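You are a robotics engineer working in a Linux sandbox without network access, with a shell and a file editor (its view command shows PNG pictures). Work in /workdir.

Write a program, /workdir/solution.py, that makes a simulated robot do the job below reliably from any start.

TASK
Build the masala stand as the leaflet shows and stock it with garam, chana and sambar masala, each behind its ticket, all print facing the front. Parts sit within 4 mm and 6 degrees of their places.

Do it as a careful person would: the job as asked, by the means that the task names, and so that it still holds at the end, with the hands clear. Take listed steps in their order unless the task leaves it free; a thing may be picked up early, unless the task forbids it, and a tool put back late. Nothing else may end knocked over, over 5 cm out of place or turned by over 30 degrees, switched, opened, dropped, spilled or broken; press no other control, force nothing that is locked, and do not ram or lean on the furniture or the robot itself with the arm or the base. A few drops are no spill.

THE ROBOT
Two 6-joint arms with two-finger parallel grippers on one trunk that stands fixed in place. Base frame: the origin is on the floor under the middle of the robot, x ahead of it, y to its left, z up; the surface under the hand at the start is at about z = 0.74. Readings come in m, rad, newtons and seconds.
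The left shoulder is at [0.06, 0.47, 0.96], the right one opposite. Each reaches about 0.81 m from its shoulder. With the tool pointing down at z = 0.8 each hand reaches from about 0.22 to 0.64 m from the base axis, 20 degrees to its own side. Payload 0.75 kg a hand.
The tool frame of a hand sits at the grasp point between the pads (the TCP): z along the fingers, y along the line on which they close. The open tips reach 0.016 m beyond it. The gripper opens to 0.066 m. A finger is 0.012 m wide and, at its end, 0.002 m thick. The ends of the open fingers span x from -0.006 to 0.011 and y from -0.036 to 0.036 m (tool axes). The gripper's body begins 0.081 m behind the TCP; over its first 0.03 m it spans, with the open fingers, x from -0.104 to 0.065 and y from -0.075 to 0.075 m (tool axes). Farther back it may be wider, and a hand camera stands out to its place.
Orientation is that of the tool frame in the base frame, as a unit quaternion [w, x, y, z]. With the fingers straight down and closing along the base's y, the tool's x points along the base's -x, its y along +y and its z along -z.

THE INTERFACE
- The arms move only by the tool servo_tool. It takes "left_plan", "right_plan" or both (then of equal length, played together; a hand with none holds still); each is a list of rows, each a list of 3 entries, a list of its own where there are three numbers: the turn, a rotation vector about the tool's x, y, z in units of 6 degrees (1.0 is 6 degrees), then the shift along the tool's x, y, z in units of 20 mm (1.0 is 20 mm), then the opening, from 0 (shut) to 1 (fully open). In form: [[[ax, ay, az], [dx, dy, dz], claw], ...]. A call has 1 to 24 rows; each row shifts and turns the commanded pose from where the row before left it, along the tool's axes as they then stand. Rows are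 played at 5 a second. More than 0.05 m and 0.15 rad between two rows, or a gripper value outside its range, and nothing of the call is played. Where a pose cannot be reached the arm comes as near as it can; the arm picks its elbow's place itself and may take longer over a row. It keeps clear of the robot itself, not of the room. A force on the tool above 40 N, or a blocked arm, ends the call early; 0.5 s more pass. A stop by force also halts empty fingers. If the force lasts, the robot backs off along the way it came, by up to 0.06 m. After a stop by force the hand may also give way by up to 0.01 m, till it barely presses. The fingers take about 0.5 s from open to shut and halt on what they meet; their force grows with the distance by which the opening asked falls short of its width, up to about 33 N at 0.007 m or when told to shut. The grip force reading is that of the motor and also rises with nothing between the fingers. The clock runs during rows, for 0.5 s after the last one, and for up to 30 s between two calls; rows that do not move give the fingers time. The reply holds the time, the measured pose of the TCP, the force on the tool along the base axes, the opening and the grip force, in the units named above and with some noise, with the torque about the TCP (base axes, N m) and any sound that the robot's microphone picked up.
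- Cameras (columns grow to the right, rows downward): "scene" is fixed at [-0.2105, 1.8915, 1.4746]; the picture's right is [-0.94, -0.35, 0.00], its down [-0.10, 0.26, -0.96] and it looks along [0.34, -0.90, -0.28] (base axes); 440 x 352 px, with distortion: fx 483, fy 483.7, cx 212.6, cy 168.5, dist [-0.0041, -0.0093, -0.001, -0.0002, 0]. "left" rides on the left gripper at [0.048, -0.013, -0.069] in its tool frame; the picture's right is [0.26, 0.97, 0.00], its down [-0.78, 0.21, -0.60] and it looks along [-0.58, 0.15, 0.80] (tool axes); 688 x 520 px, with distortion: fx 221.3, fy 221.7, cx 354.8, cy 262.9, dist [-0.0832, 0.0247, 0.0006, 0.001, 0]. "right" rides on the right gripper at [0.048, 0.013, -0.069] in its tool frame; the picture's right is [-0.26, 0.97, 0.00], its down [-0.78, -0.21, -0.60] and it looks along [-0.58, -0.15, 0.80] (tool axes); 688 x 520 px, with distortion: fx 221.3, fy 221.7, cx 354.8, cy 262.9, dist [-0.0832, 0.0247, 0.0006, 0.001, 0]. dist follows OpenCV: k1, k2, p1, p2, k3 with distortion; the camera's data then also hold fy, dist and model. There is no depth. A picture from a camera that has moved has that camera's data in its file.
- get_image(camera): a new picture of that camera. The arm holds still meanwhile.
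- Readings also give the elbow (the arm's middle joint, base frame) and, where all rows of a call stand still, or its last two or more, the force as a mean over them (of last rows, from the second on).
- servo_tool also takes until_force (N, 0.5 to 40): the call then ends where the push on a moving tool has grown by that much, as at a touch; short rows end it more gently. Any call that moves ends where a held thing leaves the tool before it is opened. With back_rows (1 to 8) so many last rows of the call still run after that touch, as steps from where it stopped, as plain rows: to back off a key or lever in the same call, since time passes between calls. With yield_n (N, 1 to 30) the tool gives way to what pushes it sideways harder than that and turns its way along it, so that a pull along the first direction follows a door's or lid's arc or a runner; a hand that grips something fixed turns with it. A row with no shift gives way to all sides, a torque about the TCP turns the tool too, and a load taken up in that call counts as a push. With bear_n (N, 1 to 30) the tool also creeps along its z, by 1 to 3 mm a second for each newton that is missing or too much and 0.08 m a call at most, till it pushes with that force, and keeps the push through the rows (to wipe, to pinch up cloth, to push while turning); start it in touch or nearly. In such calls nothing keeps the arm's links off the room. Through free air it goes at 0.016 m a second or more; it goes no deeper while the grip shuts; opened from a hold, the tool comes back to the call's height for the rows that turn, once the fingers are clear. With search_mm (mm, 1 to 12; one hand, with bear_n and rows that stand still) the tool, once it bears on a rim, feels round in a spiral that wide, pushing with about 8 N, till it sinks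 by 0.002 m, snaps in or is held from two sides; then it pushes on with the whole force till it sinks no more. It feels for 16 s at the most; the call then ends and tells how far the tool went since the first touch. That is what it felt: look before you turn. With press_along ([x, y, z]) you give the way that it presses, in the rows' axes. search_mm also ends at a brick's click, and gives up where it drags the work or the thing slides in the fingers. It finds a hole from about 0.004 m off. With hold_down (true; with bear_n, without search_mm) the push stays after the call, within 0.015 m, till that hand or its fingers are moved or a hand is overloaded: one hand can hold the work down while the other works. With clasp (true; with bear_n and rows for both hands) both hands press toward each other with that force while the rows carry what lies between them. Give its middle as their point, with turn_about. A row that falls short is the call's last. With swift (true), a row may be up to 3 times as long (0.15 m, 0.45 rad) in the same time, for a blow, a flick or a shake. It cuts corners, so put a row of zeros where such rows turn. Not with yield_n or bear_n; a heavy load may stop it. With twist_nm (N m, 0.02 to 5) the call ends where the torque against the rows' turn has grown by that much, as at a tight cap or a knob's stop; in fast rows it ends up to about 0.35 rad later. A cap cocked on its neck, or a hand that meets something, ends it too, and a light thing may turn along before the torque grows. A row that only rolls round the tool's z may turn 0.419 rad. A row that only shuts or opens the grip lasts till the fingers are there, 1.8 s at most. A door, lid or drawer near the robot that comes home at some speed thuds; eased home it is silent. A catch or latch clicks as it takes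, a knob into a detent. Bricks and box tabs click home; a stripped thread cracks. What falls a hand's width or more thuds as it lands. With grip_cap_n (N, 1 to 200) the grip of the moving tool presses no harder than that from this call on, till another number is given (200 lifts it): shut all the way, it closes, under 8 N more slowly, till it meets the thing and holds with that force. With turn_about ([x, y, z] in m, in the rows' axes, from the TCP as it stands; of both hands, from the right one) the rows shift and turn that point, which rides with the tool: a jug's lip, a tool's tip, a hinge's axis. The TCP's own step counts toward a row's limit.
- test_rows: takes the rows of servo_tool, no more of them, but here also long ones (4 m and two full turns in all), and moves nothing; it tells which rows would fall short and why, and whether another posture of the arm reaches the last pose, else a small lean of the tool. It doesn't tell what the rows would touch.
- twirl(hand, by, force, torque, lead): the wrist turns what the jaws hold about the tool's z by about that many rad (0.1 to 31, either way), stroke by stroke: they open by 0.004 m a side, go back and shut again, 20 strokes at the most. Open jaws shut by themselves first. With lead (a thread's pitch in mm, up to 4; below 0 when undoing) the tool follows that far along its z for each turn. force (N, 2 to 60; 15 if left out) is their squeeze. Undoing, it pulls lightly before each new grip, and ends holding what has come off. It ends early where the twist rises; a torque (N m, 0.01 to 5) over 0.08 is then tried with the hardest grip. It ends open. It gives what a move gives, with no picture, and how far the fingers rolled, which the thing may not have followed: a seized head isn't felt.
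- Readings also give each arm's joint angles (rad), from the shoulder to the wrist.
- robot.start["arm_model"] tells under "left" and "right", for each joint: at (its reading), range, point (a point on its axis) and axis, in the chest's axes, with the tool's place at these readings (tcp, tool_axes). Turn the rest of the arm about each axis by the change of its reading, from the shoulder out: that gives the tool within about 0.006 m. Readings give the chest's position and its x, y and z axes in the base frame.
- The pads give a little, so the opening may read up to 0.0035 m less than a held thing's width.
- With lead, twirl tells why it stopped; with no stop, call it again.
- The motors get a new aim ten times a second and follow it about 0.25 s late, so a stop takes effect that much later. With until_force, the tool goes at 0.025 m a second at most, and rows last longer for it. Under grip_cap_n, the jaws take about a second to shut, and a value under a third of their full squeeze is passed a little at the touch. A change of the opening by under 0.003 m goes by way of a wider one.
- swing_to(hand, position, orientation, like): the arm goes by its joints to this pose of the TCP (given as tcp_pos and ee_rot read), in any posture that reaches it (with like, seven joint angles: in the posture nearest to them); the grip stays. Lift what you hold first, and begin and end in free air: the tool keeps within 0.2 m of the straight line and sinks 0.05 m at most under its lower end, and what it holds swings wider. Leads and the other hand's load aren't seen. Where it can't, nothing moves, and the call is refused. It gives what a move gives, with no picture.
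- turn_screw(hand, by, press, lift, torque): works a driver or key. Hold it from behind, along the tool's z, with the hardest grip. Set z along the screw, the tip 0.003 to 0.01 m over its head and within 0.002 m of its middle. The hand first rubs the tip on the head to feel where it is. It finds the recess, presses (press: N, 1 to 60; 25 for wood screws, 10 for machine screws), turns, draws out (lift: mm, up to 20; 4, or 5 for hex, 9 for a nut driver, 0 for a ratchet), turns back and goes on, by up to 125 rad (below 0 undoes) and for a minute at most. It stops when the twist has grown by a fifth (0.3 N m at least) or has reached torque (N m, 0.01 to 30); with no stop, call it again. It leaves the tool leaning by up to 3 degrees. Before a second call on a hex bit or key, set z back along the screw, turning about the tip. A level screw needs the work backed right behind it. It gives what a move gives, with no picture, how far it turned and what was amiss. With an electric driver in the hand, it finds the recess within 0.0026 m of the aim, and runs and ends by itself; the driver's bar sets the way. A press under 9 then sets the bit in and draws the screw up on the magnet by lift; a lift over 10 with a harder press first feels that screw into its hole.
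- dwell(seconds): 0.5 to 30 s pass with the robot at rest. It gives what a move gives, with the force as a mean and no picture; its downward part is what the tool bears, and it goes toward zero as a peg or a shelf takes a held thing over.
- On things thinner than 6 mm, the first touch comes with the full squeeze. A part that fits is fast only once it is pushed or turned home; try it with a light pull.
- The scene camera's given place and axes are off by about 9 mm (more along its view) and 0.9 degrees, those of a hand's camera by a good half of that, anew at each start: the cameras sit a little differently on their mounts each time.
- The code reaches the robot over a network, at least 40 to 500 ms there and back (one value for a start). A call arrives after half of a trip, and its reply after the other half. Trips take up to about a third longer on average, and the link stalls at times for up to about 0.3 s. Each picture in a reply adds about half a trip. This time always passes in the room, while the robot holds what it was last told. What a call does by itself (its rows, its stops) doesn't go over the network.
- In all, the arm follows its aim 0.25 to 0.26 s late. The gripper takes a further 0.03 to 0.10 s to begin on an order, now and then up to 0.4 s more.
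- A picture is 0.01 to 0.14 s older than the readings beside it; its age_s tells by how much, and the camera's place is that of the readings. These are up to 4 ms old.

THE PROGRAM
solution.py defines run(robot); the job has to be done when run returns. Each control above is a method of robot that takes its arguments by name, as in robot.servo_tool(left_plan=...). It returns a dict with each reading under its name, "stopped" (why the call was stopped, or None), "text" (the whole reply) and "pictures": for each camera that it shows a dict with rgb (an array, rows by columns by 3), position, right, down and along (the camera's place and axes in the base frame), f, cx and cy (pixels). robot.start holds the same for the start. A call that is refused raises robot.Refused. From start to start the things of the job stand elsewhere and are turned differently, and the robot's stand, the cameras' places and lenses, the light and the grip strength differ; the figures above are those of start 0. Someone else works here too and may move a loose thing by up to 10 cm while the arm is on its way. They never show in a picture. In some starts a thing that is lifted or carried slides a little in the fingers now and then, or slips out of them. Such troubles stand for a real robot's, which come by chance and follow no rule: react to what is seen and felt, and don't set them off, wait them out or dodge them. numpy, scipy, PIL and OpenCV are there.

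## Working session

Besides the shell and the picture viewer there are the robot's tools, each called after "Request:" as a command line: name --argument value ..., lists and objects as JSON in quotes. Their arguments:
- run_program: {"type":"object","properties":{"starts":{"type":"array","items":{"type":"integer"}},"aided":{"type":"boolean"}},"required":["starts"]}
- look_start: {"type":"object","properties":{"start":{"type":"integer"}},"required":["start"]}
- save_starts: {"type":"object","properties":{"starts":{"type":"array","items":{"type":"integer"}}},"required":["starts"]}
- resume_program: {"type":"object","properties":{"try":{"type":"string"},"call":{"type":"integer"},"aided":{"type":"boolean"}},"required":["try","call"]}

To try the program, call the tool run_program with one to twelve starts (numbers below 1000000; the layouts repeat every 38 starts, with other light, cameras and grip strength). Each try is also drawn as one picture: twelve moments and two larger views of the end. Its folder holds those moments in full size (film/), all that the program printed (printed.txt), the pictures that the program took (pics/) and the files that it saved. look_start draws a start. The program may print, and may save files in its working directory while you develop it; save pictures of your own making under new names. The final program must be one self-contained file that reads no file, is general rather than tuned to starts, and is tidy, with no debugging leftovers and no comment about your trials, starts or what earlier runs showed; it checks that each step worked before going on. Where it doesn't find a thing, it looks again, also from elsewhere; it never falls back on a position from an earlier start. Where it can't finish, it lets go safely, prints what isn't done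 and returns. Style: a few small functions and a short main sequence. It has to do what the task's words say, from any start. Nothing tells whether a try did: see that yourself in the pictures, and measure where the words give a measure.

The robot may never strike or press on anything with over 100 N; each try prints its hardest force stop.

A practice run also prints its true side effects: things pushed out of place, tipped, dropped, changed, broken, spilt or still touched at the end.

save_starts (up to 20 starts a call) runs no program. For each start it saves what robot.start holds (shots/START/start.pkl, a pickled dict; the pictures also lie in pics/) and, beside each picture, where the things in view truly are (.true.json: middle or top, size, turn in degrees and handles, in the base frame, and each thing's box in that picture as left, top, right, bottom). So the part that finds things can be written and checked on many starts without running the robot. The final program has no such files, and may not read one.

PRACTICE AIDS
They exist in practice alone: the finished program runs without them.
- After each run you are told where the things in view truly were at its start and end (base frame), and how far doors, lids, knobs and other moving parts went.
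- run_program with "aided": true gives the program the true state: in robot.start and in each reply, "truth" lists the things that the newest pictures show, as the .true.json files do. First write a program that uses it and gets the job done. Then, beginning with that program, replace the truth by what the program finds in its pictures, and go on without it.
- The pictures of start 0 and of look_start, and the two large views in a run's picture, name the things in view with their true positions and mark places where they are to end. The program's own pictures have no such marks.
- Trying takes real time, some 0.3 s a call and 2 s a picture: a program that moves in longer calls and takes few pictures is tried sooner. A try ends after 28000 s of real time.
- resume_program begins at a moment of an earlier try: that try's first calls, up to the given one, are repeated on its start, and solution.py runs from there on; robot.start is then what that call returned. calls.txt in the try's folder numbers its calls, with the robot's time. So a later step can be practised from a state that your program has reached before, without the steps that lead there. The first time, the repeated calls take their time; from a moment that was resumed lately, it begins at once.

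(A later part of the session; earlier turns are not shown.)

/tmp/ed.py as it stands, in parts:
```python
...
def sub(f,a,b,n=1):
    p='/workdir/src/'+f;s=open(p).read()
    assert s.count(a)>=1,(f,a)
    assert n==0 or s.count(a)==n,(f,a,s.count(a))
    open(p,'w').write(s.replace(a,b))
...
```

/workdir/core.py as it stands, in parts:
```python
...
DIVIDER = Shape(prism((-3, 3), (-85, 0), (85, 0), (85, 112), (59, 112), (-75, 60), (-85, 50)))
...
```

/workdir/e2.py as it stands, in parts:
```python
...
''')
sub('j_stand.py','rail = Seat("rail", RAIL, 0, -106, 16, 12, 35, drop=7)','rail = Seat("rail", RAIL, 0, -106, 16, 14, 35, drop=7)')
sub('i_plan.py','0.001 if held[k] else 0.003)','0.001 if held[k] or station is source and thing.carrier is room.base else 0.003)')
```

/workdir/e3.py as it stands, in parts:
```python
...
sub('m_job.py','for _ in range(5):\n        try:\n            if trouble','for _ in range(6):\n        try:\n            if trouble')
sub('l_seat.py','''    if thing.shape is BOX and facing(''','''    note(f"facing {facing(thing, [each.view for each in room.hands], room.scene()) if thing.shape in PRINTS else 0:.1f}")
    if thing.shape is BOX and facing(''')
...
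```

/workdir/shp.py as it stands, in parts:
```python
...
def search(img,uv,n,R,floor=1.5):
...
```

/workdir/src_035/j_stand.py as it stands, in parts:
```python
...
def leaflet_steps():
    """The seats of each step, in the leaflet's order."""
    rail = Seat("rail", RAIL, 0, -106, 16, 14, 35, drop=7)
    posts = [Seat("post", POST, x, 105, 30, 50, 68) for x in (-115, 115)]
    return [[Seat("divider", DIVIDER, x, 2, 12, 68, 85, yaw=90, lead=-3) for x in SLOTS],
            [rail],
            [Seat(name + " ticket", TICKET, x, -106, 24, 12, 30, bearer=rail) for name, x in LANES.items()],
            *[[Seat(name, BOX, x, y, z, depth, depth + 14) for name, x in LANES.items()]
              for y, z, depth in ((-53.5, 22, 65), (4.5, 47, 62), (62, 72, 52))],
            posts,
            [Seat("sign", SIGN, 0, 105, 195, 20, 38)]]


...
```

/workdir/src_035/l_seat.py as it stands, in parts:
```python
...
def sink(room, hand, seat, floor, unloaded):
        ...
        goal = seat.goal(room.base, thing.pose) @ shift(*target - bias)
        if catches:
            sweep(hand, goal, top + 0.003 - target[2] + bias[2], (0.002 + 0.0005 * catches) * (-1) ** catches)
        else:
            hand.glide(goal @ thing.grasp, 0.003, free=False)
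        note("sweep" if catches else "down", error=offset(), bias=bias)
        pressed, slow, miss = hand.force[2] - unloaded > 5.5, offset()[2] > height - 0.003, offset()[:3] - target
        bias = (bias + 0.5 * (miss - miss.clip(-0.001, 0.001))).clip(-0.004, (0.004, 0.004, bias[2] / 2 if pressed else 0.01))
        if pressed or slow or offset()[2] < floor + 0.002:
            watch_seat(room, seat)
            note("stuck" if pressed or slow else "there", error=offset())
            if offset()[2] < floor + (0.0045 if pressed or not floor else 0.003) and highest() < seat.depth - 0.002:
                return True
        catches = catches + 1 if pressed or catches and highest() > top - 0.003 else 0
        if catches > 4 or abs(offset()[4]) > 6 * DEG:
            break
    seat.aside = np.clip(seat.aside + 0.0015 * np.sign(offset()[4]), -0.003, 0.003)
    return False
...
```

```bash
cd /workdir && awk '$1>=322 && $1<=490' runs/035_start216/printed.txt | cut -c1-130 | head -130
```

```text
325 o55 l d3/10 r d1/2 base:0.95/830
325 left 0.92 0.1 0.1 -0.0 | -0.0 0.0 0.1 
325 sits 0.1 0.1 -0.0 | -0.0 0.0 0.1 
325 ==== divider [-138.    2.] t=1082 cpu=78
325 plan 2.0 divider r (35,86,45,camup)
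330 o56 r d1/2 base:0.84/53
330 place divider 0.93 -0.2 0.5 -0.0 | -0.0 -0.0 -0.4 
334 o57 r d1/3 
334 place divider 0.86 -0.2 1.0 -0.0 | -0.3 0.6 0.1 
335 at grasp -0.3 -0.9 -0.2 | 0.2 -0.2 -0.1 
338 o58 r d1/3 base:0.81/27 divi*:0.90/79
338 rack 0.00 32
338 plan 0.4 divider r (34,86,44,camup)
343 witness 2.40
347 o59 l d1/7 r d0/3 base:0.94/670 divi*:0.89/175
347 place base 0.94 0.2 0.1 0.0 | 0.0 0.0 -0.1 r:w4.7 F-2,-4,1
347 above -0.2 2.2 93.4 | -0.5 0.4 0.4 r:w4.7 F-2,-4,1
347 facing 0.0
351 o60 l d1/7 r d0/2 base:0.94/646 divi*:0.78/184
351 hover 1.2 1.1 73.4 | -0.1 -0.2 0.2 r:w4.7 F0,-2,1
352 down -4.1 -0.7 63.4 | 0.0 -0.2 -0.2 b 0.0 0.0 0.0  r:w4.7 F-2,-2,1
353 down -4.6 -0.3 54.8 | 0.1 -0.1 -0.4 b -0.1 0.0 0.0  r:w4.7 F-0,1,2
354 down -2.0 0.3 47.0 | 0.2 0.1 -0.5 b -0.3 0.0 0.0  r:w4.7 F-2,-6,0
355 down -0.6 -0.5 40.2 | 0.1 0.0 -0.4 b -0.8 0.0 0.1  r:w4.7 F-3,-7,1
356 down -0.1 -1.1 35.1 | 0.1 0.0 -0.4 b -0.8 0.0 0.7  r:w4.7 F-2,-8,2
357 down 2.5 -1.3 31.0 | -0.1 -0.6 -0.1 b -0.8 -0.1 2.2  r:w4.7 F0,-5,4
358 down -0.4 -0.1 18.6 | 0.1 -0.1 0.1 b -0.0 -0.2 4.1  r:w4.7 F1,1,1
359 down 0.4 -0.2 10.1 | -0.1 -0.4 -0.1 b -0.0 -0.2 2.9  r:w4.7 F1,1,2
360 down 1.6 -0.1 4.7 | -0.1 -0.6 -0.1 b -0.0 -0.2 2.9  r:w4.7 F-0,-2,5
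361 down 3.2 -0.7 4.2 | -0.2 -1.0 -0.1 b 0.3 -0.2 4.2  r:w4.7 F-4,-10,10
363 o61 l d1/7 r d1/3 base:0.94/584 divi*:0.87/121
363 stuck -6.3 -0.2 8.5 | -0.3 6.1 -0.0 r:w4.7 F-4,-10,10
364 TROUBLE the divider does not go in || 
364 plan 0.4 divider r (34,85,51,camup)
367 witness 2.35
371 o62 l d1/7 r d1/5 base:0.95/624 divi*:0.91/153
371 place base 0.93 0.5 0.1 0.0 | 0.0 0.0 0.1 r:w4.7 F-3,-5,-1
371 above 2.1 -1.2 97.1 | -0.0 -0.2 0.2 r:w4.7 F-3,-5,-1
371 facing 0.0
375 o63 l d1/7 r d0/4 base:0.94/629 divi*:0.87/180
375 hover -0.4 2.2 73.4 | -0.0 0.4 0.3 r:w4.7 F-2,-2,0
379 o64 l d1/7 r d0/1 base:0.94/613 divi*:0.87/182
379 hover 2.1 -0.9 79.1 | -0.2 -0.1 -0.2 r:w4.7 F4,6,-1
383 o65 l d1/7 r d1/3 base:0.95/619 divi*:0.78/181
383 hover 0.9 0.0 73.3 | -0.2 0.1 0.1 r:w4.7 F-2,-3,0
384 down -1.5 -0.4 67.0 | -0.1 -0.1 -0.1 b 0.0 0.0 0.0  r:w4.7 F0,1,0
385 down -1.1 -0.0 60.6 | -0.1 -0.1 -0.1 b 0.0 0.0 0.8  r:w4.7 F-0,0,1
386 down -1.1 -0.5 54.0 | -0.2 -0.1 -0.1 b 0.0 0.0 1.6  r:w4.7 F0,0,1
387 down -0.7 -0.4 43.6 | -0.1 0.1 -0.0 b 0.0 0.0 2.4  r:w4.7 F-1,-5,2
388 down 0.3 -0.9 36.4 | 0.0 -0.3 -0.2 b 0.0 0.0 2.2  r:w4.7 F0,-2,3
389 down 0.3 -1.2 29.7 | -0.1 -0.2 -0.3 b 0.0 0.0 2.5  r:w4.7 F-0,-2,3
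390 down 0.1 -0.7 21.2 | 0.0 -0.1 -0.1 b 0.0 -0.1 3.2  r:w4.7 F0,-4,3
391 down 0.7 -1.3 17.6 | 0.1 -0.3 -0.1 b 0.0 -0.1 3.2  r:w4.8 F-2,-9,6
393 o66 l d1/7 r d1/2 base:0.93/544 divi*:0.78/128
393 stuck -0.8 -1.1 18.0 | -0.1 1.5 0.0 r:w4.8 F-2,-9,6
394 sweep 4.1 -0.4 16.1 | -0.3 -0.4 -0.0 b 0.0 -0.3 1.6  r:w4.7 F1,-1,-2
396 o67 l d1/10 r d2/7 base:0.92/557 divi*:0.86/127
396 stuck -3.6 -0.6 19.9 | -0.6 4.6 0.4 r:w4.7 F1,-1,-2
397 sweep 1.3 -0.3 11.6 | -0.0 -0.4 -0.3 b 0.9 -0.3 3.2  r:w4.7 F1,1,1
398 down 1.9 -0.1 5.7 | -0.0 -0.5 -0.3 b 0.9 -0.3 2.5  r:w4.7 F1,0,3
399 down 3.2 -0.6 3.4 | -0.3 -1.1 -0.3 b 1.4 -0.3 3.6  r:w4.7 F-1,-2,6
401 o68 l d1/10 r d2/8 base:0.90/542 divi*:0.84/116
401 stuck -6.2 0.2 8.4 | -0.3 5.9 -0.1 r:w4.7 F-1,-2,6
402 down 2.1 -0.8 3.9 | -0.5 -0.9 -0.4 b 2.5 -0.3 6.3  r:w4.7 F2,4,4
403 down 3.1 -1.1 3.4 | -0.4 -1.6 -0.3 b 3.0 -0.3 8.0  r:w4.7 F-1,-2,7
405 o69 l d1/10 r d2/6 base:0.88/533 divi*:0.85/114
405 stuck -7.0 -0.2 8.6 | -0.6 6.1 -0.2 r:w4.7 F-1,-2,7
406 TROUBLE the divider does not go in || 
406 plan 0.4 divider r (35,85,72,camup)
407 witness 2.08
410 o70 l d1/10 r d1/2 base:0.93/406 divi*:0.90/121
410 place base 0.94 -1.0 0.3 0.0 | 0.0 -0.0 -0.5 r:w4.7 F-3,-5,1
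410 above 0.8 2.5 97.9 | -0.4 -0.0 0.8 r:w4.7 F-3,-5,1
410 facing 0.0
414 o71 l d1/10 r d1/4 base:0.96/389 divi*:0.88/125
414 hover -0.0 1.5 71.5 | -0.1 0.7 0.0 r:w4.7 F-0,1,1
415 down -2.2 0.2 58.3 | 0.4 0.8 -0.1 b 0.0 0.0 0.0  r:w4.7 F-2,-3,1
416 down -1.5 -0.3 48.3 | 0.4 0.5 -0.5 b -0.6 0.0 -1.6  r:w4.7 F-1,-3,2
417 down 1.2 -1.4 43.3 | 0.3 -0.2 -0.6 b -0.9 0.0 -1.6  r:w4.8 F-3,-7,4
418 down 1.3 -1.0 35.0 | 0.3 -0.2 -0.6 b -0.8 -0.2 -0.1  r:w4.7 F-3,-3,2
419 down 1.4 -1.2 27.4 | 0.2 -0.3 -0.5 b -0.7 -0.2 -0.1  r:w4.7 F-2,-3,1
420 down 3.1 -1.6 25.8 | 0.5 -0.7 -0.4 b -0.4 -0.3 0.1  r:w4.8 F-5,-12,6
422 o72 l d1/10 r d1/2 base:0.94/337 divi*:0.67/118
422 stuck 1.3 -1.1 25.0 | 0.3 0.0 -0.2 r:w4.8 F-5,-12,6
423 down 3.6 -2.4 24.1 | 0.3 -1.2 -0.3 b 0.6 -0.6 3.3  r:w4.8 F-3,-10,7
425 o73 l d1/10 r d1/3 base:0.95/327 divi*:0.62/115
425 stuck 0.8 -1.7 24.8 | 0.1 0.8 -0.1 r:w4.8 F-3,-10,7
426 sweep -0.9 -0.1 15.9 | 0.3 0.1 -0.3 b 1.9 -1.3 1.7  r:w4.7 F-0,-0,-2
427 down 1.8 -1.1 12.5 | 0.5 -0.7 -0.3 b 1.6 -1.3 0.7  r:w4.8 F-5,-16,11
429 o74 l d2/12 r d1/2 base:0.92/344 divi*:0.82/109
429 stuck -1.6 -0.3 16.1 | 0.3 2.4 -0.1 r:w4.8 F-5,-16,11
430 sweep 1.8 -1.4 22.7 | 0.1 -0.7 -0.3 b 2.0 -1.4 0.3  r:w4.7 F-1,-6,-1
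432 o75 l d2/13 r d2/5 base:0.92/332 divi*:0.83/110
432 stuck 0.4 -0.6 23.2 | -0.1 -0.2 0.1 r:w4.7 F-1,-6,-1
433 sweep -0.3 -0.5 23.8 | 0.9 -1.0 -0.7 b 2.0 -1.5 6.1  r:w4.8 F-3,-14,20
435 o76 l d3/13 r d2/6 base:0.93/321 divi*:0.89/114
435 stuck 0.6 -0.1 23.7 | 0.6 -1.2 -0.4 r:w4.8 F-3,-14,20
436 sweep -0.7 0.1 22.7 | -0.2 -0.5 -0.3 b 2.0 -1.5 3.1  r:w4.7 F-1,-2,-1
438 o77 l d3/13 r d3/8 base:0.92/338 divi*:0.85/110
438 stuck -0.0 0.3 22.6 | -0.4 -0.5 -0.2 r:w4.7 F-1,-2,-1
439 sweep -2.2 -0.6 21.0 | 1.2 -0.5 -0.4 b 2.0 -1.5 5.1  r:w4.7 F-2,-10,6
441 o78 l d3/14 r d3/9 base:0.90/336 divi*:0.84/111
441 stuck -2.0 -0.3 21.5 | 0.5 -0.1 -0.1 r:w4.7 F-2,-10,6
442 TROUBLE the divider does not go in || 
442 plan 4.9 divider rl (36,85,78,camup) (62,97,0,camup)
446 o79 r d2/5 base:0.82/52 divi*:0.86/66
451 o80 l d5/10 divi*:0.72/82
451 meet 0.9 -5.4 4.1 | -0.5 0.4 0.7 r:w4.7 F0,1,-3
453 o81 l d8/12 divi*:0.86/99
453 meet -2.6 -0.4 5.8 | 0.2 0.5 0.0 r:w4.7 F0,1,-3
455 o82 l d8/12 divi*:0.85/99
455 meet -0.7 -0.1 0.5 | 0.2 -0.1 0.0 r:w4.7 F0,1,-3
460 plan 0.1 divider l (63,90,0,camdn)
463 witness 2.26
467 o83 l d3/6 r d1/3 base:0.93/594 divi*:0.71/154
467 place base 0.93 0.1 2.2 0.0 | 0.0 0.0 -0.4 l:w5.0 F3,-4,0
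467 above 0.8 0.8 89.2 | -0.4 -0.0 0.5 l:w5.0 F3,-4,0
467 facing 0.0
471 o84 l d2/6 r d1/3 base:0.89/583 divi*:0.84/154
471 hover 1.2 0.3 76.2 | 0.1 0.1 0.0 l:w5.0 F-0,-1,2
472 down -2.5 -1.6 68.8 | 0.0 0.1 0.1 b 0.0 0.0 0.0  l:w5.0 F0,-0,2
473 down -2.3 -1.0 61.9 | 0.1 0.0 0.1 b -0.0 -0.3 0.3  l:w5.0 F0,-1,2
474 down -2.2 -0.9 53.7 | 0.1 0.0 0.0 b -0.0 -0.3 0.9  l:w5.0 F-0,-1,1
475 down -2.4 -0.4 46.1 | 0.2 0.2 0.0 b -0.0 -0.3 0.9  l:w5.0 F1,-1,1
476 down -1.2 0.0 37.1 | 0.2 0.1 -0.0 b -0.7 -0.3 1.0  l:w5.0 F0,-0,1
477 down -1.3 -0.1 28.3 | 0.2 0.1 -0.0 b -0.8 -0.3 1.0  l:w5.0 F1,-0,1
478 down -1.7 -0.2 19.9 | 0.1 0.2 -0.1 b -0.9 -0.3 1.0  l:w5.0 F-0,-0,2
479 down -0.2 -0.5 10.3 | 0.1 -0.1 -0.1 b -1.3 -0.3 1.0  l:w5.0 F-1,0,1
480 down -0.6 -0.4 0.7 | 0.1 -0.2 -0.1 b -1.3 -0.3 1.0  l:w5.0 F-2,-1,4
482 o85 l d2/6 r d1/3 base:0.90/448 divi*:0.87/132
```

```bash
cd /workdir && awk '$1>=196 && $1<=268' runs/035_start208/printed.txt | cut -c1-130 | head -50; awk '$1>=283 && $1<=324' runs/035_start211/printed.txt | cut -c1-130 | head -50; for r in 032 033; do python t48.py $r divider | grep -E "FAIL|°" | cut -c1-200; done
```

```text
198 o30 l d2/5 r d1/7 base:0.96/768 divi*:0.78/228
198 hover -3.3 1.0 81.6 | 0.4 0.3 0.1 r:w5.3 F2,0,1
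199 down -4.4 0.7 71.8 | 0.3 0.1 0.1 b 0.0 0.0 0.0  r:w5.3 F3,2,2
200 down -3.8 0.3 61.8 | 0.2 -0.0 0.2 b -0.2 0.0 0.0  r:w5.3 F1,1,-0
201 down -2.8 -0.3 51.1 | 0.1 -0.1 0.3 b -0.2 0.0 -0.0  r:w5.3 F5,4,1
202 down -0.6 -0.3 38.1 | 0.0 -0.2 0.2 b -0.2 0.0 -0.4  r:w5.3 F6,4,1
203 down -0.3 -0.0 29.3 | 0.0 0.1 0.1 b -0.2 0.0 -1.9  r:w5.3 F6,3,1
204 down -0.2 0.3 22.9 | 0.1 0.2 -0.1 b -0.2 0.0 -1.9  r:w5.3 F4,2,2
205 down -0.7 0.4 17.9 | 0.2 0.3 -0.0 b -0.2 0.0 -1.1  r:w5.3 F3,1,2
206 down -1.6 1.2 15.4 | 0.4 0.5 -0.0 b -0.2 0.0 0.4  r:w5.3 F2,2,4
208 o31 l d1/6 r d1/8 base:0.96/669 divi*:0.87/178
208 stuck -2.1 1.6 15.3 | 0.5 0.6 0.2 r:w5.3 F2,2,4
209 down 2.8 1.6 8.7 | 0.2 0.2 -0.2 b -0.5 0.1 3.2  r:w5.2 F-7,-6,17
211 o32 l d1/5 r d1/8 base:0.95/644 divi*:0.57/172
211 slid divider 0.88 -1.3 0.3 -0.9 | -0.0 1.1 -0.1
211 stuck -2.6 1.2 11.8 | 0.0 3.2 0.3 r:w5.2 F-7,-6,17
212 sweep 4.0 0.7 7.2 | -0.1 0.1 -0.2 b 0.4 0.4 1.6  r:w5.2 F2,-1,12
214 o33 l d1/5 r d1/8 base:0.96/615 divi*:0.83/173
214 stuck -3.5 1.3 11.8 | 0.1 3.9 -0.1 r:w5.2 F2,-1,12
215 sweep 1.6 -0.1 1.4 | -0.1 -0.1 -0.2 b 1.1 0.4 0.8  r:w5.2 F-10,-8,7
217 o34 l d1/6 r d1/7 base:0.93/608 divi*:0.66/164
217 slid divider 0.82 -0.8 0.3 -1.2 | -0.0 0.8 -0.0
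217 stuck -10.8 0.8 8.9 | -0.1 6.7 -0.1 r:w5.2 F-10,-8,7
218 TROUBLE the divider does not go in || 
218 plan 10.7 divider rlr (61,97,3,camdn) (35,86,75,camup) (62,97,35,camdn)
223 o35 r d2/5 base:0.94/219 divi*:0.94/88
228 o36 l d4/48 divi*:0.51/178
228 meet 0.1 3.2 0.1 | 1.3 -0.4 2.7 r:w5.2 F3,4,2
230 o37 l d2/54 divi*:0.58/139
230 meet -2.9 -1.3 1.0 | 0.0 -0.6 0.7 r:w5.2 F3,4,2
232 o38 l d2/56 divi*:0.56/139
232 meet -1.3 0.4 0.6 | -0.2 -0.4 0.2 r:w5.2 F3,4,2
237 plan 5.1 divider lr (35,83,75,camup) (62,97,35,camdn)
241 o39 l d1/4 base:0.93/95 divi*:0.90/105
246 o40 r d4/15 divi*:0.51/88
246 meet -4.2 2.1 0.2 | -0.9 -0.3 -0.5 l:w4.8 F-4,3,-1
248 o41 r d5/8 divi*:0.63/108
248 meet 1.7 0.4 -3.5 | 0.5 -0.1 -0.2 l:w4.8 F-4,3,-1
250 o42 r d8/3 divi*:0.68/113
250 meet 2.7 0.7 -0.0 | 0.6 0.3 -0.1 l:w4.8 F-4,3,-1
255 plan 0.2 divider r (64,96,35,camdn)
259 witness 2.35
263 o43 l d1/4 r d1/4 base:0.92/735 divi*:0.59/217
263 place base 0.92 1.1 1.1 -0.0 | 0.0 -0.0 0.2 r:w5.1 F-8,-4,-1
263 above -0.8 2.3 96.9 | -0.1 1.1 -0.1 r:w5.1 F-8,-4,-1
263 facing 0.0
267 o44 l d1/4 r d1/4 base:0.91/745 divi*:0.71/215
267 hover 0.0 0.7 76.8 | -0.3 -1.2 0.3 r:w5.1 F2,0,1
268 down -0.9 -0.7 65.8 | -0.1 -0.1 0.0 b 0.0 0.0 0.0  r:w5.1 F7,3,-1
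285 o48 l d1/2 r d0/4 base:0.94/658 divi*:0.86/209
285 hover -0.2 0.7 73.7 | 0.1 -0.2 -0.3 l:w5.3 F1,-1,2
286 down -3.4 -0.1 65.7 | -0.1 -0.0 -0.0 b 0.0 0.0 0.0  l:w5.3 F1,-0,1
287 down -2.7 -0.4 57.6 | 0.1 0.2 0.0 b 0.0 0.0 0.0  l:w5.3 F-0,0,1
288 down -1.8 -0.5 50.2 | 0.0 0.3 0.0 b 0.0 0.0 0.0  l:w5.3 F-1,0,1
289 down -2.0 -0.5 41.4 | 0.0 0.4 -0.0 b -0.4 0.0 0.4  l:w5.3 F-2,-1,3
290 down -1.8 -0.9 33.4 | 0.1 0.4 0.0 b -0.9 0.0 0.4  l:w5.3 F-1,-1,3
291 down -1.8 -0.7 25.9 | 0.1 0.5 0.1 b -1.3 0.0 0.4  l:w5.3 F-2,1,3
292 down -2.0 -0.7 18.0 | 0.2 0.6 0.1 b -1.7 0.0 0.6  l:w5.3 F-4,2,4
293 down -1.3 -0.5 10.9 | 0.2 0.6 0.1 b -2.2 0.0 0.7  l:w5.3 F-4,2,4
294 down 2.3 0.1 4.2 | -0.1 0.3 0.2 b -2.4 0.0 1.1  l:w5.3 F0,-1,2
295 down 4.4 -0.4 0.6 | -0.1 -0.2 -0.0 b -1.7 0.0 1.8  l:w5.3 F0,-1,15
297 o49 l d1/5 r d1/4 base:0.93/594 divi*:0.51/137
297 slid divider 0.88 0.5 -0.3 0.2 | -0.0 3.9 -0.2
297 stuck -6.7 -0.4 9.0 | 0.1 6.4 -0.4 l:w5.3 F0,-1,15
298 TROUBLE the divider does not go in || 
298 plan 0.1 divider l (65,93,6,camdn)
302 witness 2.18
306 o50 l d1/1 r d1/2 base:0.94/494 divi*:0.93/158
306 place base 0.94 0.0 -0.0 0.0 | 0.0 -0.0 -0.0 l:w5.3 F-1,1,0
306 above -0.3 1.3 98.6 | -0.0 0.2 -0.0 l:w5.3 F-1,1,0
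306 facing 0.0
310 o51 l d1/3 r d0/2 base:0.94/489 divi*:0.87/166
310 hover -0.1 0.2 75.4 | -0.1 0.2 -0.1 l:w5.3 F0,0,1
311 down -2.1 0.5 66.9 | 0.0 0.4 0.1 b 0.0 0.0 0.0  l:w5.3 F-0,1,1
312 down -2.1 0.5 57.9 | 0.1 0.2 -0.1 b 0.0 0.0 0.0  l:w5.3 F1,-2,1
313 down 0.2 -0.4 49.6 | 0.1 0.0 -0.1 b 0.0 0.0 0.0  l:w5.3 F1,0,1
314 down 0.6 -0.1 39.9 | 0.0 -0.1 -0.3 b 0.0 0.0 0.0  l:w5.3 F1,-1,1
315 down -0.2 -0.2 30.9 | 0.2 0.0 -0.1 b 0.0 0.0 0.0  l:w5.3 F1,0,2
316 down 0.0 0.2 21.8 | 0.1 -0.0 -0.2 b 0.0 0.0 0.0  l:w5.3 F0,-1,0
317 down 0.1 0.1 12.8 | 0.3 -0.0 -0.1 b 0.0 0.0 0.0  l:w5.3 F-1,0,2
318 down 0.6 0.4 5.5 | 0.4 -0.0 -0.1 b 0.0 0.0 0.0  l:w5.3 F1,1,2
319 down 1.8 -0.6 -0.4 | 0.1 -0.2 0.1 b 0.0 0.0 0.3  l:w5.3 F0,2,4
321 o52 l d1/5 r d1/3 base:0.92/375 divi*:0.92/117
321 there -0.3 -0.4 -0.4 | 0.3 0.2 -0.1 l:w5.3 F0,2,4
166 351 78[1] 73:1 67:-1 58:0 47:0 40:2 32:1 23:0 15:0 14:7 S15/2° ~8:-1 1:2 T1 
174 324 73[1] 66:0 58:1 50:2 42:3 35:3 26:3 19:3 10:3 4:5 0:12 T9/6° FAIL
177 357 79[-2] 77:2 S77 ~70:0 65:2 54:3 43:3 34:3 25:4 16:6 11:13 10:22 S12/3° ~10:7 S12/3° ~10:6 S13/3° ~10:6 S12/3° ~9:5 8:22 S12/4° ~8:8 4:21 4:26 S9/6° FAIL
180 540 76[1] 66:0 58:-1 50:1 41:1 32:1 21:0 16:4 13:8 10:13 S12/3° ~9:9 S12/3° ~5:2 5:18 S8/5° ~4:6 4:17 S7/5° ~4:8 4:19 S8/5° ~4:8 4:11 S9/5° ~5:10 5:10 S7/6° ~4:10 S7/6° FAIL
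200 346 74[2] 66:0 58:-1 48:-2 39:-1 33:2 23:-1 16:2 12:8 S14/3° ~8:-2 0:0 T1 
200 384 74[1] 67:2 66:15 S66/2° ~63:-2 59:0 49:1 38:0 28:0 18:1 8:1 -2:1 T-0 
```

```bash
cd /workdir && cat src/g_hand.py
```

```text
# ---------------------------------------------------------------- moving a hand

FULL_WIDTH, FULL_SQUEEZE = 0.066, 200
FRICTION = np.array([1.5, 8.5, 6, 1.5, 2, 2.5]) * 0.001
SAG = np.array([0, 1.15, 0.6, 0, 3, 0]) * 0.001
LOAD_FRICTION = np.array([0, 1.15, 0, 0, 0, 0]) * 0.001
FOREARM_SHAPE = Shape(brick(80, 80, 330, z=-300))
FINGER = np.array([(-2, 0, 16), (8, 0, 16), (-2, 2.5, 16), (8, 2.5, 16), (-27, 6, -50), (29, 6, -50), (-27, 22, -50), (29, 22, -50),
                   (-20, 32, -42), (23, 32, -42), (-20, 7, -81), (20, 7, -81), (-20, 32, -81), (20, 32, -81)]) * MM


@functools.cache
def hand_shape(width_mm):
    body = [block((-30, 27), (-75, 75), (-115, -81)), block((-35, 35), (-38, 38), (-200, -115)),
            prism((-25, 25), (-27, -115), (-27, -150), (-100, -150), (-120, -126), (-106, -95)),
            prism((-26, 26), (27, -81), (27, -105), (66, -105), (68, -78), (56, -62), (40, -72))]
    return Shape(*both_fingers(FINGER, width_mm * MM), *body)


def bounds(shape, pose):
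    middle, half = apply(pose, shape.middle), np.abs(pose[:3, :3]) @ (shape.high - shape.low) / 2
    return middle - half, middle + half


def gap_from(points, shape, reach):
    points = points[((points > shape.low - reach) & (points < shape.high + reach)).all(1)]
    return shape.gaps(points).min(initial=reach)


class Obstacles:
    """Things as they stand now, ready for distance checks."""

    def __init__(self, things):
        self.solids = [(thing, inv(thing.pose)) for thing in things]
        self.low, self.high = np.swapaxes([bounds(thing.shape, thing.pose) for thing in things], 0, 1)

    def near(self, solids, reach):
        """The things within reach of the given shapes at their poses, each with its distance; below zero where they overlap."""
        for shape, pose in solids:
            low, high = bounds(shape, pose)
            for k in np.flatnonzero(((low - reach < self.high) & (high + reach > self.low)).all(1)):
                thing, back = self.solids[k]
                gap = min(gap_from(apply(back @ pose, shape.edges[0][::2]), thing.shape, reach),
                          gap_from(apply(inv(back @ pose), thing.shape.edges[0][::2]), shape, reach))
                if gap < reach:
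                    yield thing, gap

    def gap(self, solids, reach=0.03):
        return min((gap for _, gap in self.near(solids, reach)), default=reach)

    def clear(self, solids, reach):
        return not any(self.near(solids, reach))


def apart(start, end):
    """Roughly how far the hand travels between two sets of joint readings."""
    return np.abs(end - start) @ (0.6, 0.6, 0.45, 0.25, 0.3, 0.25)


def steps_to(start, end, length):
    """Joint readings on the even way from start to end, about so far apart at the tool."""
    count = int(apart(start, end) / length / 1.5) + 1
    return list(start + np.outer(np.arange(1, count + 1) / count, end - start))


def straightened(stops, clear):
    """Joint readings along a way, without the stops that can be skipped and with a pause at the others."""
    last = next(k for k in range(len(stops) - 1, 0, -1) if k == 1 or clear(stops[0], stops[k]))
    return steps_to(stops[0], stops[last], 0.04) + ([stops[last]] + straightened(stops[last:], clear) if stops[last + 1:] else [])


class Hand(Arm):
    """An arm that can be moved, with what it holds."""

    def __init__(self, robot, name, side):
        super().__init__(name, side)
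        self.robot, self.opening, self.held = robot, FULL_WIDTH, None
        self.way, self.drift = np.zeros(6), np.eye(4)
        self.read(robot.start)
        self.order = self.forward(self.q)

    @property
    def pose(self):
        return self.drift @ self.true_pose(self.q)

    def read(self, reply):
        pose = shift(*reply[self.name + "_tcp_pos"])
        pose[:3, :3] = Rotation.from_quat(np.roll(reply[self.name + "_ee_rot"], -1)).as_matrix()
        self.q, self.width = self.backward(pose), reply[self.name + "_grip_width"]
        self.force, self.reply = np.array(reply[self.name + "_wrist_force"]), reply

    def look(self):
        view = View(self, self.robot.get_image(camera=self.name)["pictures"][self.name], self.width)
        self.q, view.drift = view.q, self.drift
        view.place()
        self.view = view
        return view

    def within_limits(self, q):
        return (q > JOINT_LOW).all() and (q < JOINT_HIGH).all()

    def solids(self, q, width, load=None):
        """The shapes of the hand, its forearm and its load, with their poses at these joint readings."""
        _, wrist, tool = self.drift @ shift(*self.errors[6:9]) @ self.links(q + self.joint_errors(q, self.errors))
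        own = [(hand_shape(2 * round(min(width, FULL_WIDTH) / MM / 2)), tool), (FOREARM_SHAPE, wrist)]
        return own + [(load[0], tool @ load[1])] if load else own

    def solids_at(self, tools, width):
        return [solid for tool in tools for solid in self.solids(self.solve(inv(self.drift) @ tool), width)]

    def body(self):
        return [Thing(self.name, shape, pose) for shape, pose in self.solids(self.q, self.width)]

    def send(self, orders, **options):
        """Plays joint orders as rows; returns why it stopped early, or None."""
        poses = [self.order]
        for q in orders:
            poses += between(poses[-1], self.forward(q), 0.045, 0.14)
        steps = [to_vector(inv(a) @ b) for a, b in zip(poses, poses[1:])]
        rows = [[(s[3:] / (6 * DEG)).tolist(), (s[:3] / 0.02).tolist(), self.opening / FULL_WIDTH] for s in steps]
        for first in range(0, len(rows), 24):
            reply = self.robot.servo_tool(**{self.name + "_plan": rows[first:first + 24]}, **options)
            self.read(reply)
            self.order = self.forward(self.q) if reply["stopped"] else poses[min(first + 24, len(rows))]
            self.check_hold()
            if reply["stopped"]:
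                return reply["stopped"]

    def check_hold(self):
        thing = self.held
        if thing and self.width < span(thing.shape, thing.grasp) - 0.0028:
            self.held = None
            thing.put(thing.pose, None)
            raise Trouble(f"the {thing.name} slipped out of the fingers", thing)

    def order_for(self, q):
        """The order that brings each joint to q against its weight and, the way it now moves, its friction."""
        return q + self.way * FRICTION + (self.way * LOAD_FRICTION - SAG) * weight_torques(q)

    def follow(self, path, free=True, **options):
        """Moves through joint readings. In free air, where it ends up tells where its order really stands."""
        orders, last = [], self.q
        for q in path:
            self.way = np.where(np.abs(q - last) > np.minimum(FRICTION / 2, 0.0025), np.sign(q - last), self.way)
            orders.append(self.order_for(q))
            last = q
        stopped = self.send(orders + [orders[-1]] * (1 + (len(path) > 2)), **options)
        if free and not stopped:
            self.order = self.order @ from_vector(0.65 * to_vector(inv(self.order) @ self.forward(self.order_for(self.q))))
        return stopped

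    def glide(self, goal, step=0.015, **options):
        """Moves the tool along a straight line."""
        return self.follow(self.solve(inv(self.drift) @ np.array(between(self.pose, goal, step))), **options)

    def grip(self, opening, squeeze=FULL_SQUEEZE):
        self.opening = min(opening, FULL_WIDTH)
        self.send([self.backward(self.order)] * 3, grip_cap_n=squeeze)

    def raised(self, q, size):
        """Joint readings at random about so far from these, mostly upward and toward the shoulder."""
        pose = self.true_pose(q)
        inward = (self.shoulder - pose[:3, 3]) * (1, 1, 0)
        q = self.solve(shift(*size * (np.random.rand() * 2 * inward + np.random.randn(3) * 0.35 + (0, 0, np.random.uniform(-0.3, 1.4)))) @ pose)
        return (q + size * np.random.randn(6) * (0, 0, 0, 1, 1.5, 0)).clip(JOINT_LOW + 0.03, JOINT_HIGH - 0.03)

    def route(self, goal, obstacles):
        """A way through the joints from here to the goal that keeps clear of the obstacles. Ways are grown from both ends till two meet."""
        load = self.held and (self.held.shape, self.held.local)
        ends, care = np.array([self.q, goal]), 1
        gaps = np.array([obstacles.gap(self.solids(q, self.width, load)) for q in ends])

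        def clear(start, end):
            margin = lambda q: min(0.01 + 0.015 * care, *(gaps - 0.002 + 0.09 * care * apart(q, ends)))
            return all(obstacles.clear(self.solids(q, self.width, load), margin(q)) for q in np.random.permutation(steps_to(start, end, 0.015)))

        ways = [[self.q]], [[goal]]
        for attempt in range(1500):
            care, side = np.clip(1.3 - attempt / 700, 0, 1), attempt % 2
            way = ways[side][int(len(ways[side]) * np.random.rand() ** 2)]
            part, size = np.random.rand(2) ** 2 * min(attempt / 20, 1) * (0.5, 0.25)
            stop = self.raised(way[-1] + part * (ends[1 - side] - way[-1]), size) if attempt else self.q
            if not attempt or clear(way[-1], stop):
                ways[side].append(way + [stop])
                other = min(ways[1 - side], key=lambda other: apart(other[-1], stop) * np.random.uniform(1, 2))
                if clear(stop, other[-1]):
                    return straightened((way + [stop] + other[::-1])[::1 - 2 * side], clear)
        raise Trouble(f"the {self.name} hand finds no clear way")

    def go(self, goal, obstacles):
        stopped = self.follow(self.route(goal, obstacles))
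        self.drift = np.eye(4)
        if stopped:
            raise Trouble(f"the {self.name} hand was stopped: {stopped}")
```

```bash
cd /workdir && cat > t74.py <<'E'
import glob,re,numpy as np
rows=[];left=[]
for f in sorted(glob.glob('runs/03[235]_*/printed.txt')):
    name='';cur=None
    for l in open(f):
        w=l.split()
        if len(w)<2: continue
        if w[1]=='====': name=w[2]
        if name!='divider': continue
        if w[1]=='hover': cur=[f.split('/')[1][-3:],w[0],[],False];F0=np.array(re.search(r'F(-?\d+),(-?\d+),(-?\d+)',l).groups(),float)
        elif cur and w[1] in('down','sweep') and ' b ' in l:
            F=np.array(re.search(r'F(-?\d+),(-?\d+),(-?\d+)',l).groups(),float)
            cur[2].append((float(w[2]),float(w[4]),float(w[7]),np.hypot(*(F-F0)[:2])))
        elif cur and w[1] in('stuck','there') and 5<float(w[4])<21 and float(w[7])>1.2: cur[3]=True
        elif cur and w[1] in('left','TROUBLE'):
            if w[1]=='left': left.append(float(w[3]))
            a=np.array(cur[2]);k=np.flatnonzero(a[:,1]>18.5)
            if len(k) and k[-1]+1<len(a):
                k=k[-1];rows.append((round(a[k,0],1),a[k+1,0],a[:k+1,0][a[:k+1,1]<60].max(initial=-9),round(a[:k+1,3].max()),cur[3],cur[0],cur[1]))
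            cur=None
rows.sort()
print(len(rows),np.percentile([r[0] for r in rows],[5,25,50,75,95]),'left',np.percentile(left,[2,10,50,90,98]))
print(' '.join(f'{r[0]}{"!" if r[4] else ""}' for r in rows))
for r in rows:
    if r[4]: print(*r)
print('max x over the descent', ' '.join(f'{r[2]}{"!" if r[4] else ""}' for r in sorted(rows,key=lambda r:r[2])))
E
python t74.py
```

```text
99 [-1.52 -0.9  -0.4   0.35  1.1 ] left [-1.636 -1.09  -0.2    0.3    0.718]
-1.9 -1.8! -1.8! -1.7 -1.7 -1.5 -1.5 -1.5 -1.3 -1.3 -1.2 -1.2 -1.2 -1.2 -1.1 -1.1 -1.0 -1.0 -1.0 -1.0 -1.0 -1.0 -1.0 -0.9 -0.9 -0.9 -0.9 -0.8 -0.8 -0.8 -0.8 -0.7! -0.7 -0.7 -0.6 -0.6 -0.6 -0.6 -0.6 -0.5 -0.5 -0.5 -0.5! -0.5 -0.5 -0.5 -0.4 -0.4 -0.4 -0.4 -0.4 -0.4 -0.4 -0.4 -0.4! -0.3 -0.3 -0.3 -0.3 -0.3 -0.2! -0.2 -0.2 -0.1 -0.1 -0.1 -0.0 0.0 0.0 0.1 0.1 0.1! 0.3 0.3 0.4 0.4 0.5 0.5 0.5! 0.6 0.6 0.6 0.6 0.6 0.6! 0.7 0.7 0.8 0.8 0.9 1.0 1.1 1.1 1.1 1.1 1.2 1.4 1.9 2.5
-1.8 -2.0 -1.8 4 True 211 285
-1.8 -1.2 -1.3 6 True 174 324
-0.7 -0.7 -0.2 5 True 180 540
-0.5 -0.7 0.0 4 True 177 357
-0.4 0.4 2.5 6 True 216 351
-0.2 -0.7 -0.2 6 True 208 198
0.1 0.7 0.3 4 True 216 383
0.5 1.6 0.5 11 True 166 351
0.6 1.8 0.8 8 True 200 346
max x over the descent -1.8! -1.5 -1.3! -1.3 -1.2 -1.2 -1.1 -1.1 -1.1 -1.1 -1.1 -1.1 -1.0 -1.0 -1.0 -0.9 -0.9 -0.8 -0.8 -0.8 -0.8 -0.8 -0.8 -0.6 -0.6 -0.6 -0.6 -0.5 -0.5 -0.5 -0.5 -0.5 -0.4 -0.4 -0.4 -0.4 -0.4 -0.3 -0.3 -0.3 -0.3 -0.3 -0.3 -0.3 -0.3 -0.2! -0.2 -0.2 -0.2 -0.2 -0.2! -0.2 -0.1 -0.0 0.0! -0.0 -0.0 -0.0 0.0 -0.0 0.0 0.1 0.1 0.3! 0.3 0.4 0.4 0.5 0.5 0.5! 0.6 0.6 0.6 0.6 0.6 0.6 0.7 0.7 0.7 0.7 0.8 0.8 0.8 0.8! 0.8 0.8 0.9 1.0 1.0 1.1 1.1 1.1 1.3 1.3 1.4 1.7 2.5! 2.5 2.8
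```

```bash
cd /workdir && python - <<'E'
from ed import *
sub('l_seat.py','''        if pressed or slow or offset()[2] < floor + 0.002:
''','''        nears_front_rim = seat.shape is DIVIDER and height > 0.033 > offset()[2]
        if pressed or slow or nears_front_rim or offset()[2] < floor + 0.002:
''')
sub('j_stand.py','x, 2, 12, 68, 85, yaw=90, lead=-3)','x, 2.3, 12, 68, 85, yaw=90, lead=-3.3)')
E
for s in 211:570:600 216:1163:1200 219:368:400 213:70:130; do IFS=: read r a b <<< "$s"; echo "--- $r"; awk -v a=$a -v b=$b '$1>=a && $1<=b' runs/035_start$r/printed.txt | cut -c1-150 | head -24; done; cat src/h_room.py | sed -n 1,68p
```

```text
--- 211
571 o103 l d0/2 r d1/4 base:0.87/481 gara*:0.73/128
571 there -0.6 -0.2 -0.7 | -0.1 -0.3 0.3 l:w36.4 F-0,1,2
575 o104 l d0/1 r d1/4 base:0.88/569
575 left 0.81 -1.2 -0.3 -0.0 | 0.0 0.0 0.3 
575 sits -1.2 -0.3 -0.0 | 0.0 0.0 0.3 
575 ==== sambar [ 92.  -53.5] t=1563 cpu=116
575 plan 1.1 sambar l (0,95,35,camdn)
579 o105 l d1/4 base:0.73/40
579 place sambar 0.82 0.0 -0.2 0.0 | -0.0 0.0 -0.6 
583 o106 l d1/5 base:0.56/31
583 place sambar 0.77 -0.1 0.1 -0.0 | -0.0 -0.0 0.3 
583 at grasp 1.2 -0.8 0.3 | 0.3 -0.1 0.4 
585 TROUBLE the sambar slipped out of the fingers || 
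586 !! stopped in row 1 (left hand): the held thing left the tool; the commanded pose is now the measured one []
--- 216
1164 o218 l d2/15 
1164 place sign 0.90 -1.6 1.6 -0.0 | 0.0 -0.0 0.1 
1165 at grasp -1.1 -0.3 -1.6 | -0.2 0.2 0.0 
1167 TROUBLE the sign slipped out of the fingers || 
1168 !! stopped in row 1 (left hand): the held thing left the tool; the commanded pose is now the measured one []
1179 relocated sign True on None tilt 0 4.0 1.5 -36.7 | 0.1 -0.0 0.9 l:w0.1 F-4,-1,-2
1179 plan 0.3 sign l (0,54,0,camdn)
1182 o219 l d3/7 
1182 place sign 0.85 5.0 0.5 0.0 | -0.0 -0.0 0.2 
1186 o220 l d2/16 
1186 place sign 0.86 -3.3 -1.9 0.0 | -0.0 -0.0 -0.0 
1187 at grasp 0.5 -0.1 5.4 | 0.0 0.4 0.1 
1189 plan 0.1 sign l (-1,49,0,camup)
1194 witness 2.39
1198 o221 l d2/1 r d2/3 base:0.86/149 sign*:0.83/278
1198 place base 0.85 1.0 -0.4 -0.0 | 0.0 -0.0 -0.0 l:w23.4 F-0,-1,0
1198 above -3.2 4.7 40.3 | 1.9 0.5 -0.3 l:w23.4 F-0,-1,0
1198 facing 2.4
--- 219
370 o63 r d1/4 
370 place rail 0.95 0.7 -0.6 0.0 | 0.0 -0.0 -0.5 
374 o64 r d1/2 
374 place rail 0.96 -0.4 0.3 0.0 | 0.0 -0.0 0.2 
374 at grasp 1.1 -0.7 0.7 | 0.3 0.3 -0.1 
376 TROUBLE the rail slipped out of the fingers || 
377 !! stopped in row 1 (right hand): the held thing left the tool; the commanded pose is now the measured one []
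397 relocated rail True on None tilt 0 -2.8 1.0 -35.8 | -0.2 0.6 -1.2 r:w0.0 F-4,-1,-2
397 plan 0.9 rail r (0,16,0,camup)
--- 213
 75 o2 l d1/4 base:0.85/174
 75 place sign 0.91 0.7 0.2 -0.0 | 0.0 -0.0 -0.1 
 79 o3 l d1/4 base:0.74/128
 79 place sign 0.62 -0.3 -0.1 -0.0 | 0.0 -0.0 0.1 
 79 at grasp 0.0 -0.5 -0.9 | 0.2 -0.0 -0.2 
 81 plan -3.2 sign l (0,54,0,camdn)
82 !! stopped in row 15 (left hand): the held thing left the tool; the commanded pose is now the measured one ['heard: thud']
 82 TROUBLE the sign slipped out of the fingers || stopped in row 15 (left hand): the held thing left the tool; the commanded pose is now the measured
105 relocated sign True on None tilt 0 -31.2 34.7 -244.3 | 2.2 -1.7 8.8 l:w0.1 F-2,1,-1
105 plan -3.1 sign l (0,54,0,camdn)
109 o4 l d1/2 base:0.85/229
109 place sign 0.88 0.6 0.0 -0.0 | 0.0 -0.0 0.1 
113 o5 l d1/3 base:0.80/163
113 place sign 0.83 -0.1 -0.1 -0.0 | 0.0 -0.0 0.0 
113 at grasp 0.4 0.7 -0.2 | 0.1 -0.1 0.1 
115 plan -3.2 sign l (0,54,0,camup)
118 o6 l d1/3 sign*:0.82/113
120 down 2.0 -0.4 -0.1 | -0.2 -0.4 0.0 l:w23.4 F-0,-0,14
123 o7 l d1/10 
123 set 4.7 -0.2 -0.0 | -0.0 -0.0 -0.5 
123 plan 10.8 rail r (-45,16,45,camup)
128 o8 r d1/3 base:0.62/60
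128 place rail 0.95 0.3 -0.5 0.0 | 0.0 0.0 0.1 
# ---------------------------------------------------------------- the room and looking at it

WALL_VIEW = 0.55, 0.3, 1.2, 0, 65
REST = 0.30, 0.58, 1.15, 0, 0
SURVEY = [(0.30, 0.10, 1.06, 0, 0), (0.40, 0.16, 1.06, 75, 0), (0.47, 0.18, 1.06, -15, 10), (0.56, 0.36, 1.08, 0, 12),
          (0.54, 0.62, 1.08, -50, 5), (0.42, 0.44, 1.08, 0, -5), (0.30, 0.40, 1.08, 0, -5)]
STOCK = {"sign": 1, **dict.fromkeys(RACKED, 1), "rail": 1, "other": 2, **dict.fromkeys(LANES, 3)}


class Room:
    """Both hands, everything that has been found, and the steps of the job."""

    def __init__(self, robot):
        self.hands = [Hand(robot, "left", 1), Hand(robot, "right", -1)]
        self.things, self.steps, self.passes = [], leaflet_steps(), {}
        self.base = self.table = None
        self.fixtures = [Thing("table", Shape(brick(900, 1900, 40, x=600, z=-40)), shift(z=TABLE)),
                         Thing("deck", DECK, shift(z=TABLE)), Thing("mast", Shape(brick(300, 130, 900, x=-70)), shift(z=TABLE))]

    def named(self, *names):
        return [thing for thing in self.things if thing.name in names]

    def resting(self):
        """The things that no hand holds, and whose shape is known well enough to go by."""
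        return [thing for thing in self.things if thing.carrier not in self.hands and thing.shape is not LEAFLET]

    def loose(self):
        """The parts that stand on the table by themselves, and so can be stood aside."""
        return [thing for thing in self.named(*MOVABLE) if not thing.carrier]

    def other(self, hand):
        return self.hands[hand is self.hands[0]]

    def scene(self):
        """All that may hide something from a camera."""
        return self.things + self.fixtures[1:] + [part for hand in self.hands for part in hand.body()]

    def obstacles(self, hand, without=(), alone=False):
        """All that a hand must keep clear of; alone, without the other arm."""
        things = [thing for thing in self.things if thing.carrier is not hand and thing not in without]
        return Obstacles(self.fixtures + things + ([] if alone else self.other(hand).body()))

    def travel(self, hand, q):
        """Takes a hand to these joint readings, after moving the other one out of its way."""
        other = self.other(hand)
        load = hand.held and (hand.held.shape, hand.held.local)
        sweep = [solid for step in steps_to(hand.q, q, 0.05) for solid in hand.solids(step, hand.width, load)]
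        if not other.held and not Obstacles(other.body()).clear(sweep, 0.06):
            self.rest(other)
        hand.go(q, self.obstacles(hand))

    def stance(self, hand, x, y, z, heading, tilt):
        return hand.solve(aim(x, y * hand.side, z, heading * hand.side, tilt))

    def rest(self, hand):
        hand.go(self.stance(hand, *REST), self.obstacles(hand))


def outlook(bearing, slope, distance, roll):
    """A pose from which a camera sees the origin in the clear part of its picture.

    It looks along the bearing, so far from straight down and rolled about its line of sight."""
    return aim(0, 0, 0, bearing, slope, roll) @ shift(z=-distance) @ turn(1, 12 * DEG)


OUTLOOKS = np.array([outlook(*option) for option in itertools.product(
    range(0, 360, 15), (25, 40, 55, 70), (0.16, 0.21, 0.27, 0.34, 0.42), (-50, 0, 50))])
```

```bash
cd /workdir && for f in runs/0{2[6-9],3[0-5]}_*/printed.txt; do grep -H -A14 "TROUBLE.*slipped" $f | grep -E "slipped|relocated" | awk -F'printed.txt[:-]' '{print $1,$2}' | awk '/slipped/{a=$1" "$2" "$5; t=($0~/thud/)?"thud":""; s=1; next} s{print a,t,$3,$4,$5,$6,$7,$8,$9,$10,$11,$12,$13,$14,$15; s=0}'; done | cut -c6-140; for f in runs/0{2[6-9],3[0-5]}_*/printed.txt; do echo -n "$(echo $f | cut -c6-17):$(grep -c DONE $f)/$(grep -c '^Stopped' $f) "; done
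```

```text
028_start19/ 548 garam  relocated garam True -1.5 2.2 -0.0 | -0.0 0.0 -0.7   
028_start7/ 765 garam  relocated garam False -0.0 0.0 0.0 | 0.0 -0.0 -0.0   
029_start74/ 76 sign  relocated sign False 0.0 0.0 0.0 | -0.0 -0.0 -0.0   
030_start89/ 175 divider  relocated divider rack True 0.6 -1.1 -0.0 | 0.0 0.0 0.2  
032_start163/ 97 rail  relocated rail True on None tilt 0 1.7 -0.8 -36.9 | -0.6 -0.4
033_start196/ 710 garam  relocated garam True on None tilt 0 49.7 1.0 -68.3 | 0.3 0.4
035_start211/ 585 sambar  relocated sambar True on None tilt 0 1.4 0.2 -41.6 | -0.2 -0.2
035_start213/ 82 sign thud relocated sign True on None tilt 0 -31.2 34.7 -244.3 | 2.2 -1.7
035_start213/ 212 divider  relocated divider True on divider rack tilt 6 15.9 -0.5 -37.1 | -0.1
035_start216/ 784 chana  relocated chana True on None tilt 0 -58.5 4.7 -97.2 | -2.7 0.0
035_start216/ 812 chana  relocated chana True on None tilt 0 -0.5 4.3 -109.1 | 0.6 -0.0
035_start216/ 1167 sign  relocated sign True on None tilt 0 4.0 1.5 -36.7 | 0.1 -0.0
035_start219/ 376 rail  relocated rail True on None tilt 0 -2.8 1.0 -35.8 | -0.2 0.6
035_start226/ 451 garam  relocated garam True on None tilt 0 -0.3 -0.6 -39.0 | 0.1 -0.0
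035_start226/ 956 sambar  relocated sambar True on None tilt 0 -48.7 -1.4 -43.8 | -0.3 -0.5
026_start6/p:0/0 027_start6/p:0/0 028_start19/:0/0 028_start3/p:0/0 028_start7/p:0/0 028_start8/p:0/0 029_start39/:1/0 029_start40/:1/0 029_start51/:1/0 029_start58/:0/0 029_start68/:1/0 029_start74/:0/0 030_start106:1/1 030_start112:1/1 030_start77/:1/1 030_start78/:1/0 030_start89/:1/1 030_start96/:1/1 031_start106:0/0 031_start114:0/0 031_start118:0/0 031_start119:0/0 031_start123:0/0 031_start124:0/0 031_start125:0/0 031_start128:0/0 031_start130:0/0 031_start131:0/0 031_start135:0/0 031_start77/:0/0 032_start156:1/0 032_start157:1/1 032_start161:1/0 032_start163:1/1 032_start166:1/0 032_start169:1/0 032_start174:1/0 032_start177:1/0 032_start180:1/0 032_start185:1/0 033_start190:1/0 033_start196:1/0 033_start200:1/0 033_start202:1/0 035_start205:1/0 035_start206:1/0 035_start208:1/0 035_start211:1/0 035_start213:1/0 035_start214:1/0 035_start216:1/0 035_start217:1/0 035_start219:1/0 035_start226:1/0 
```

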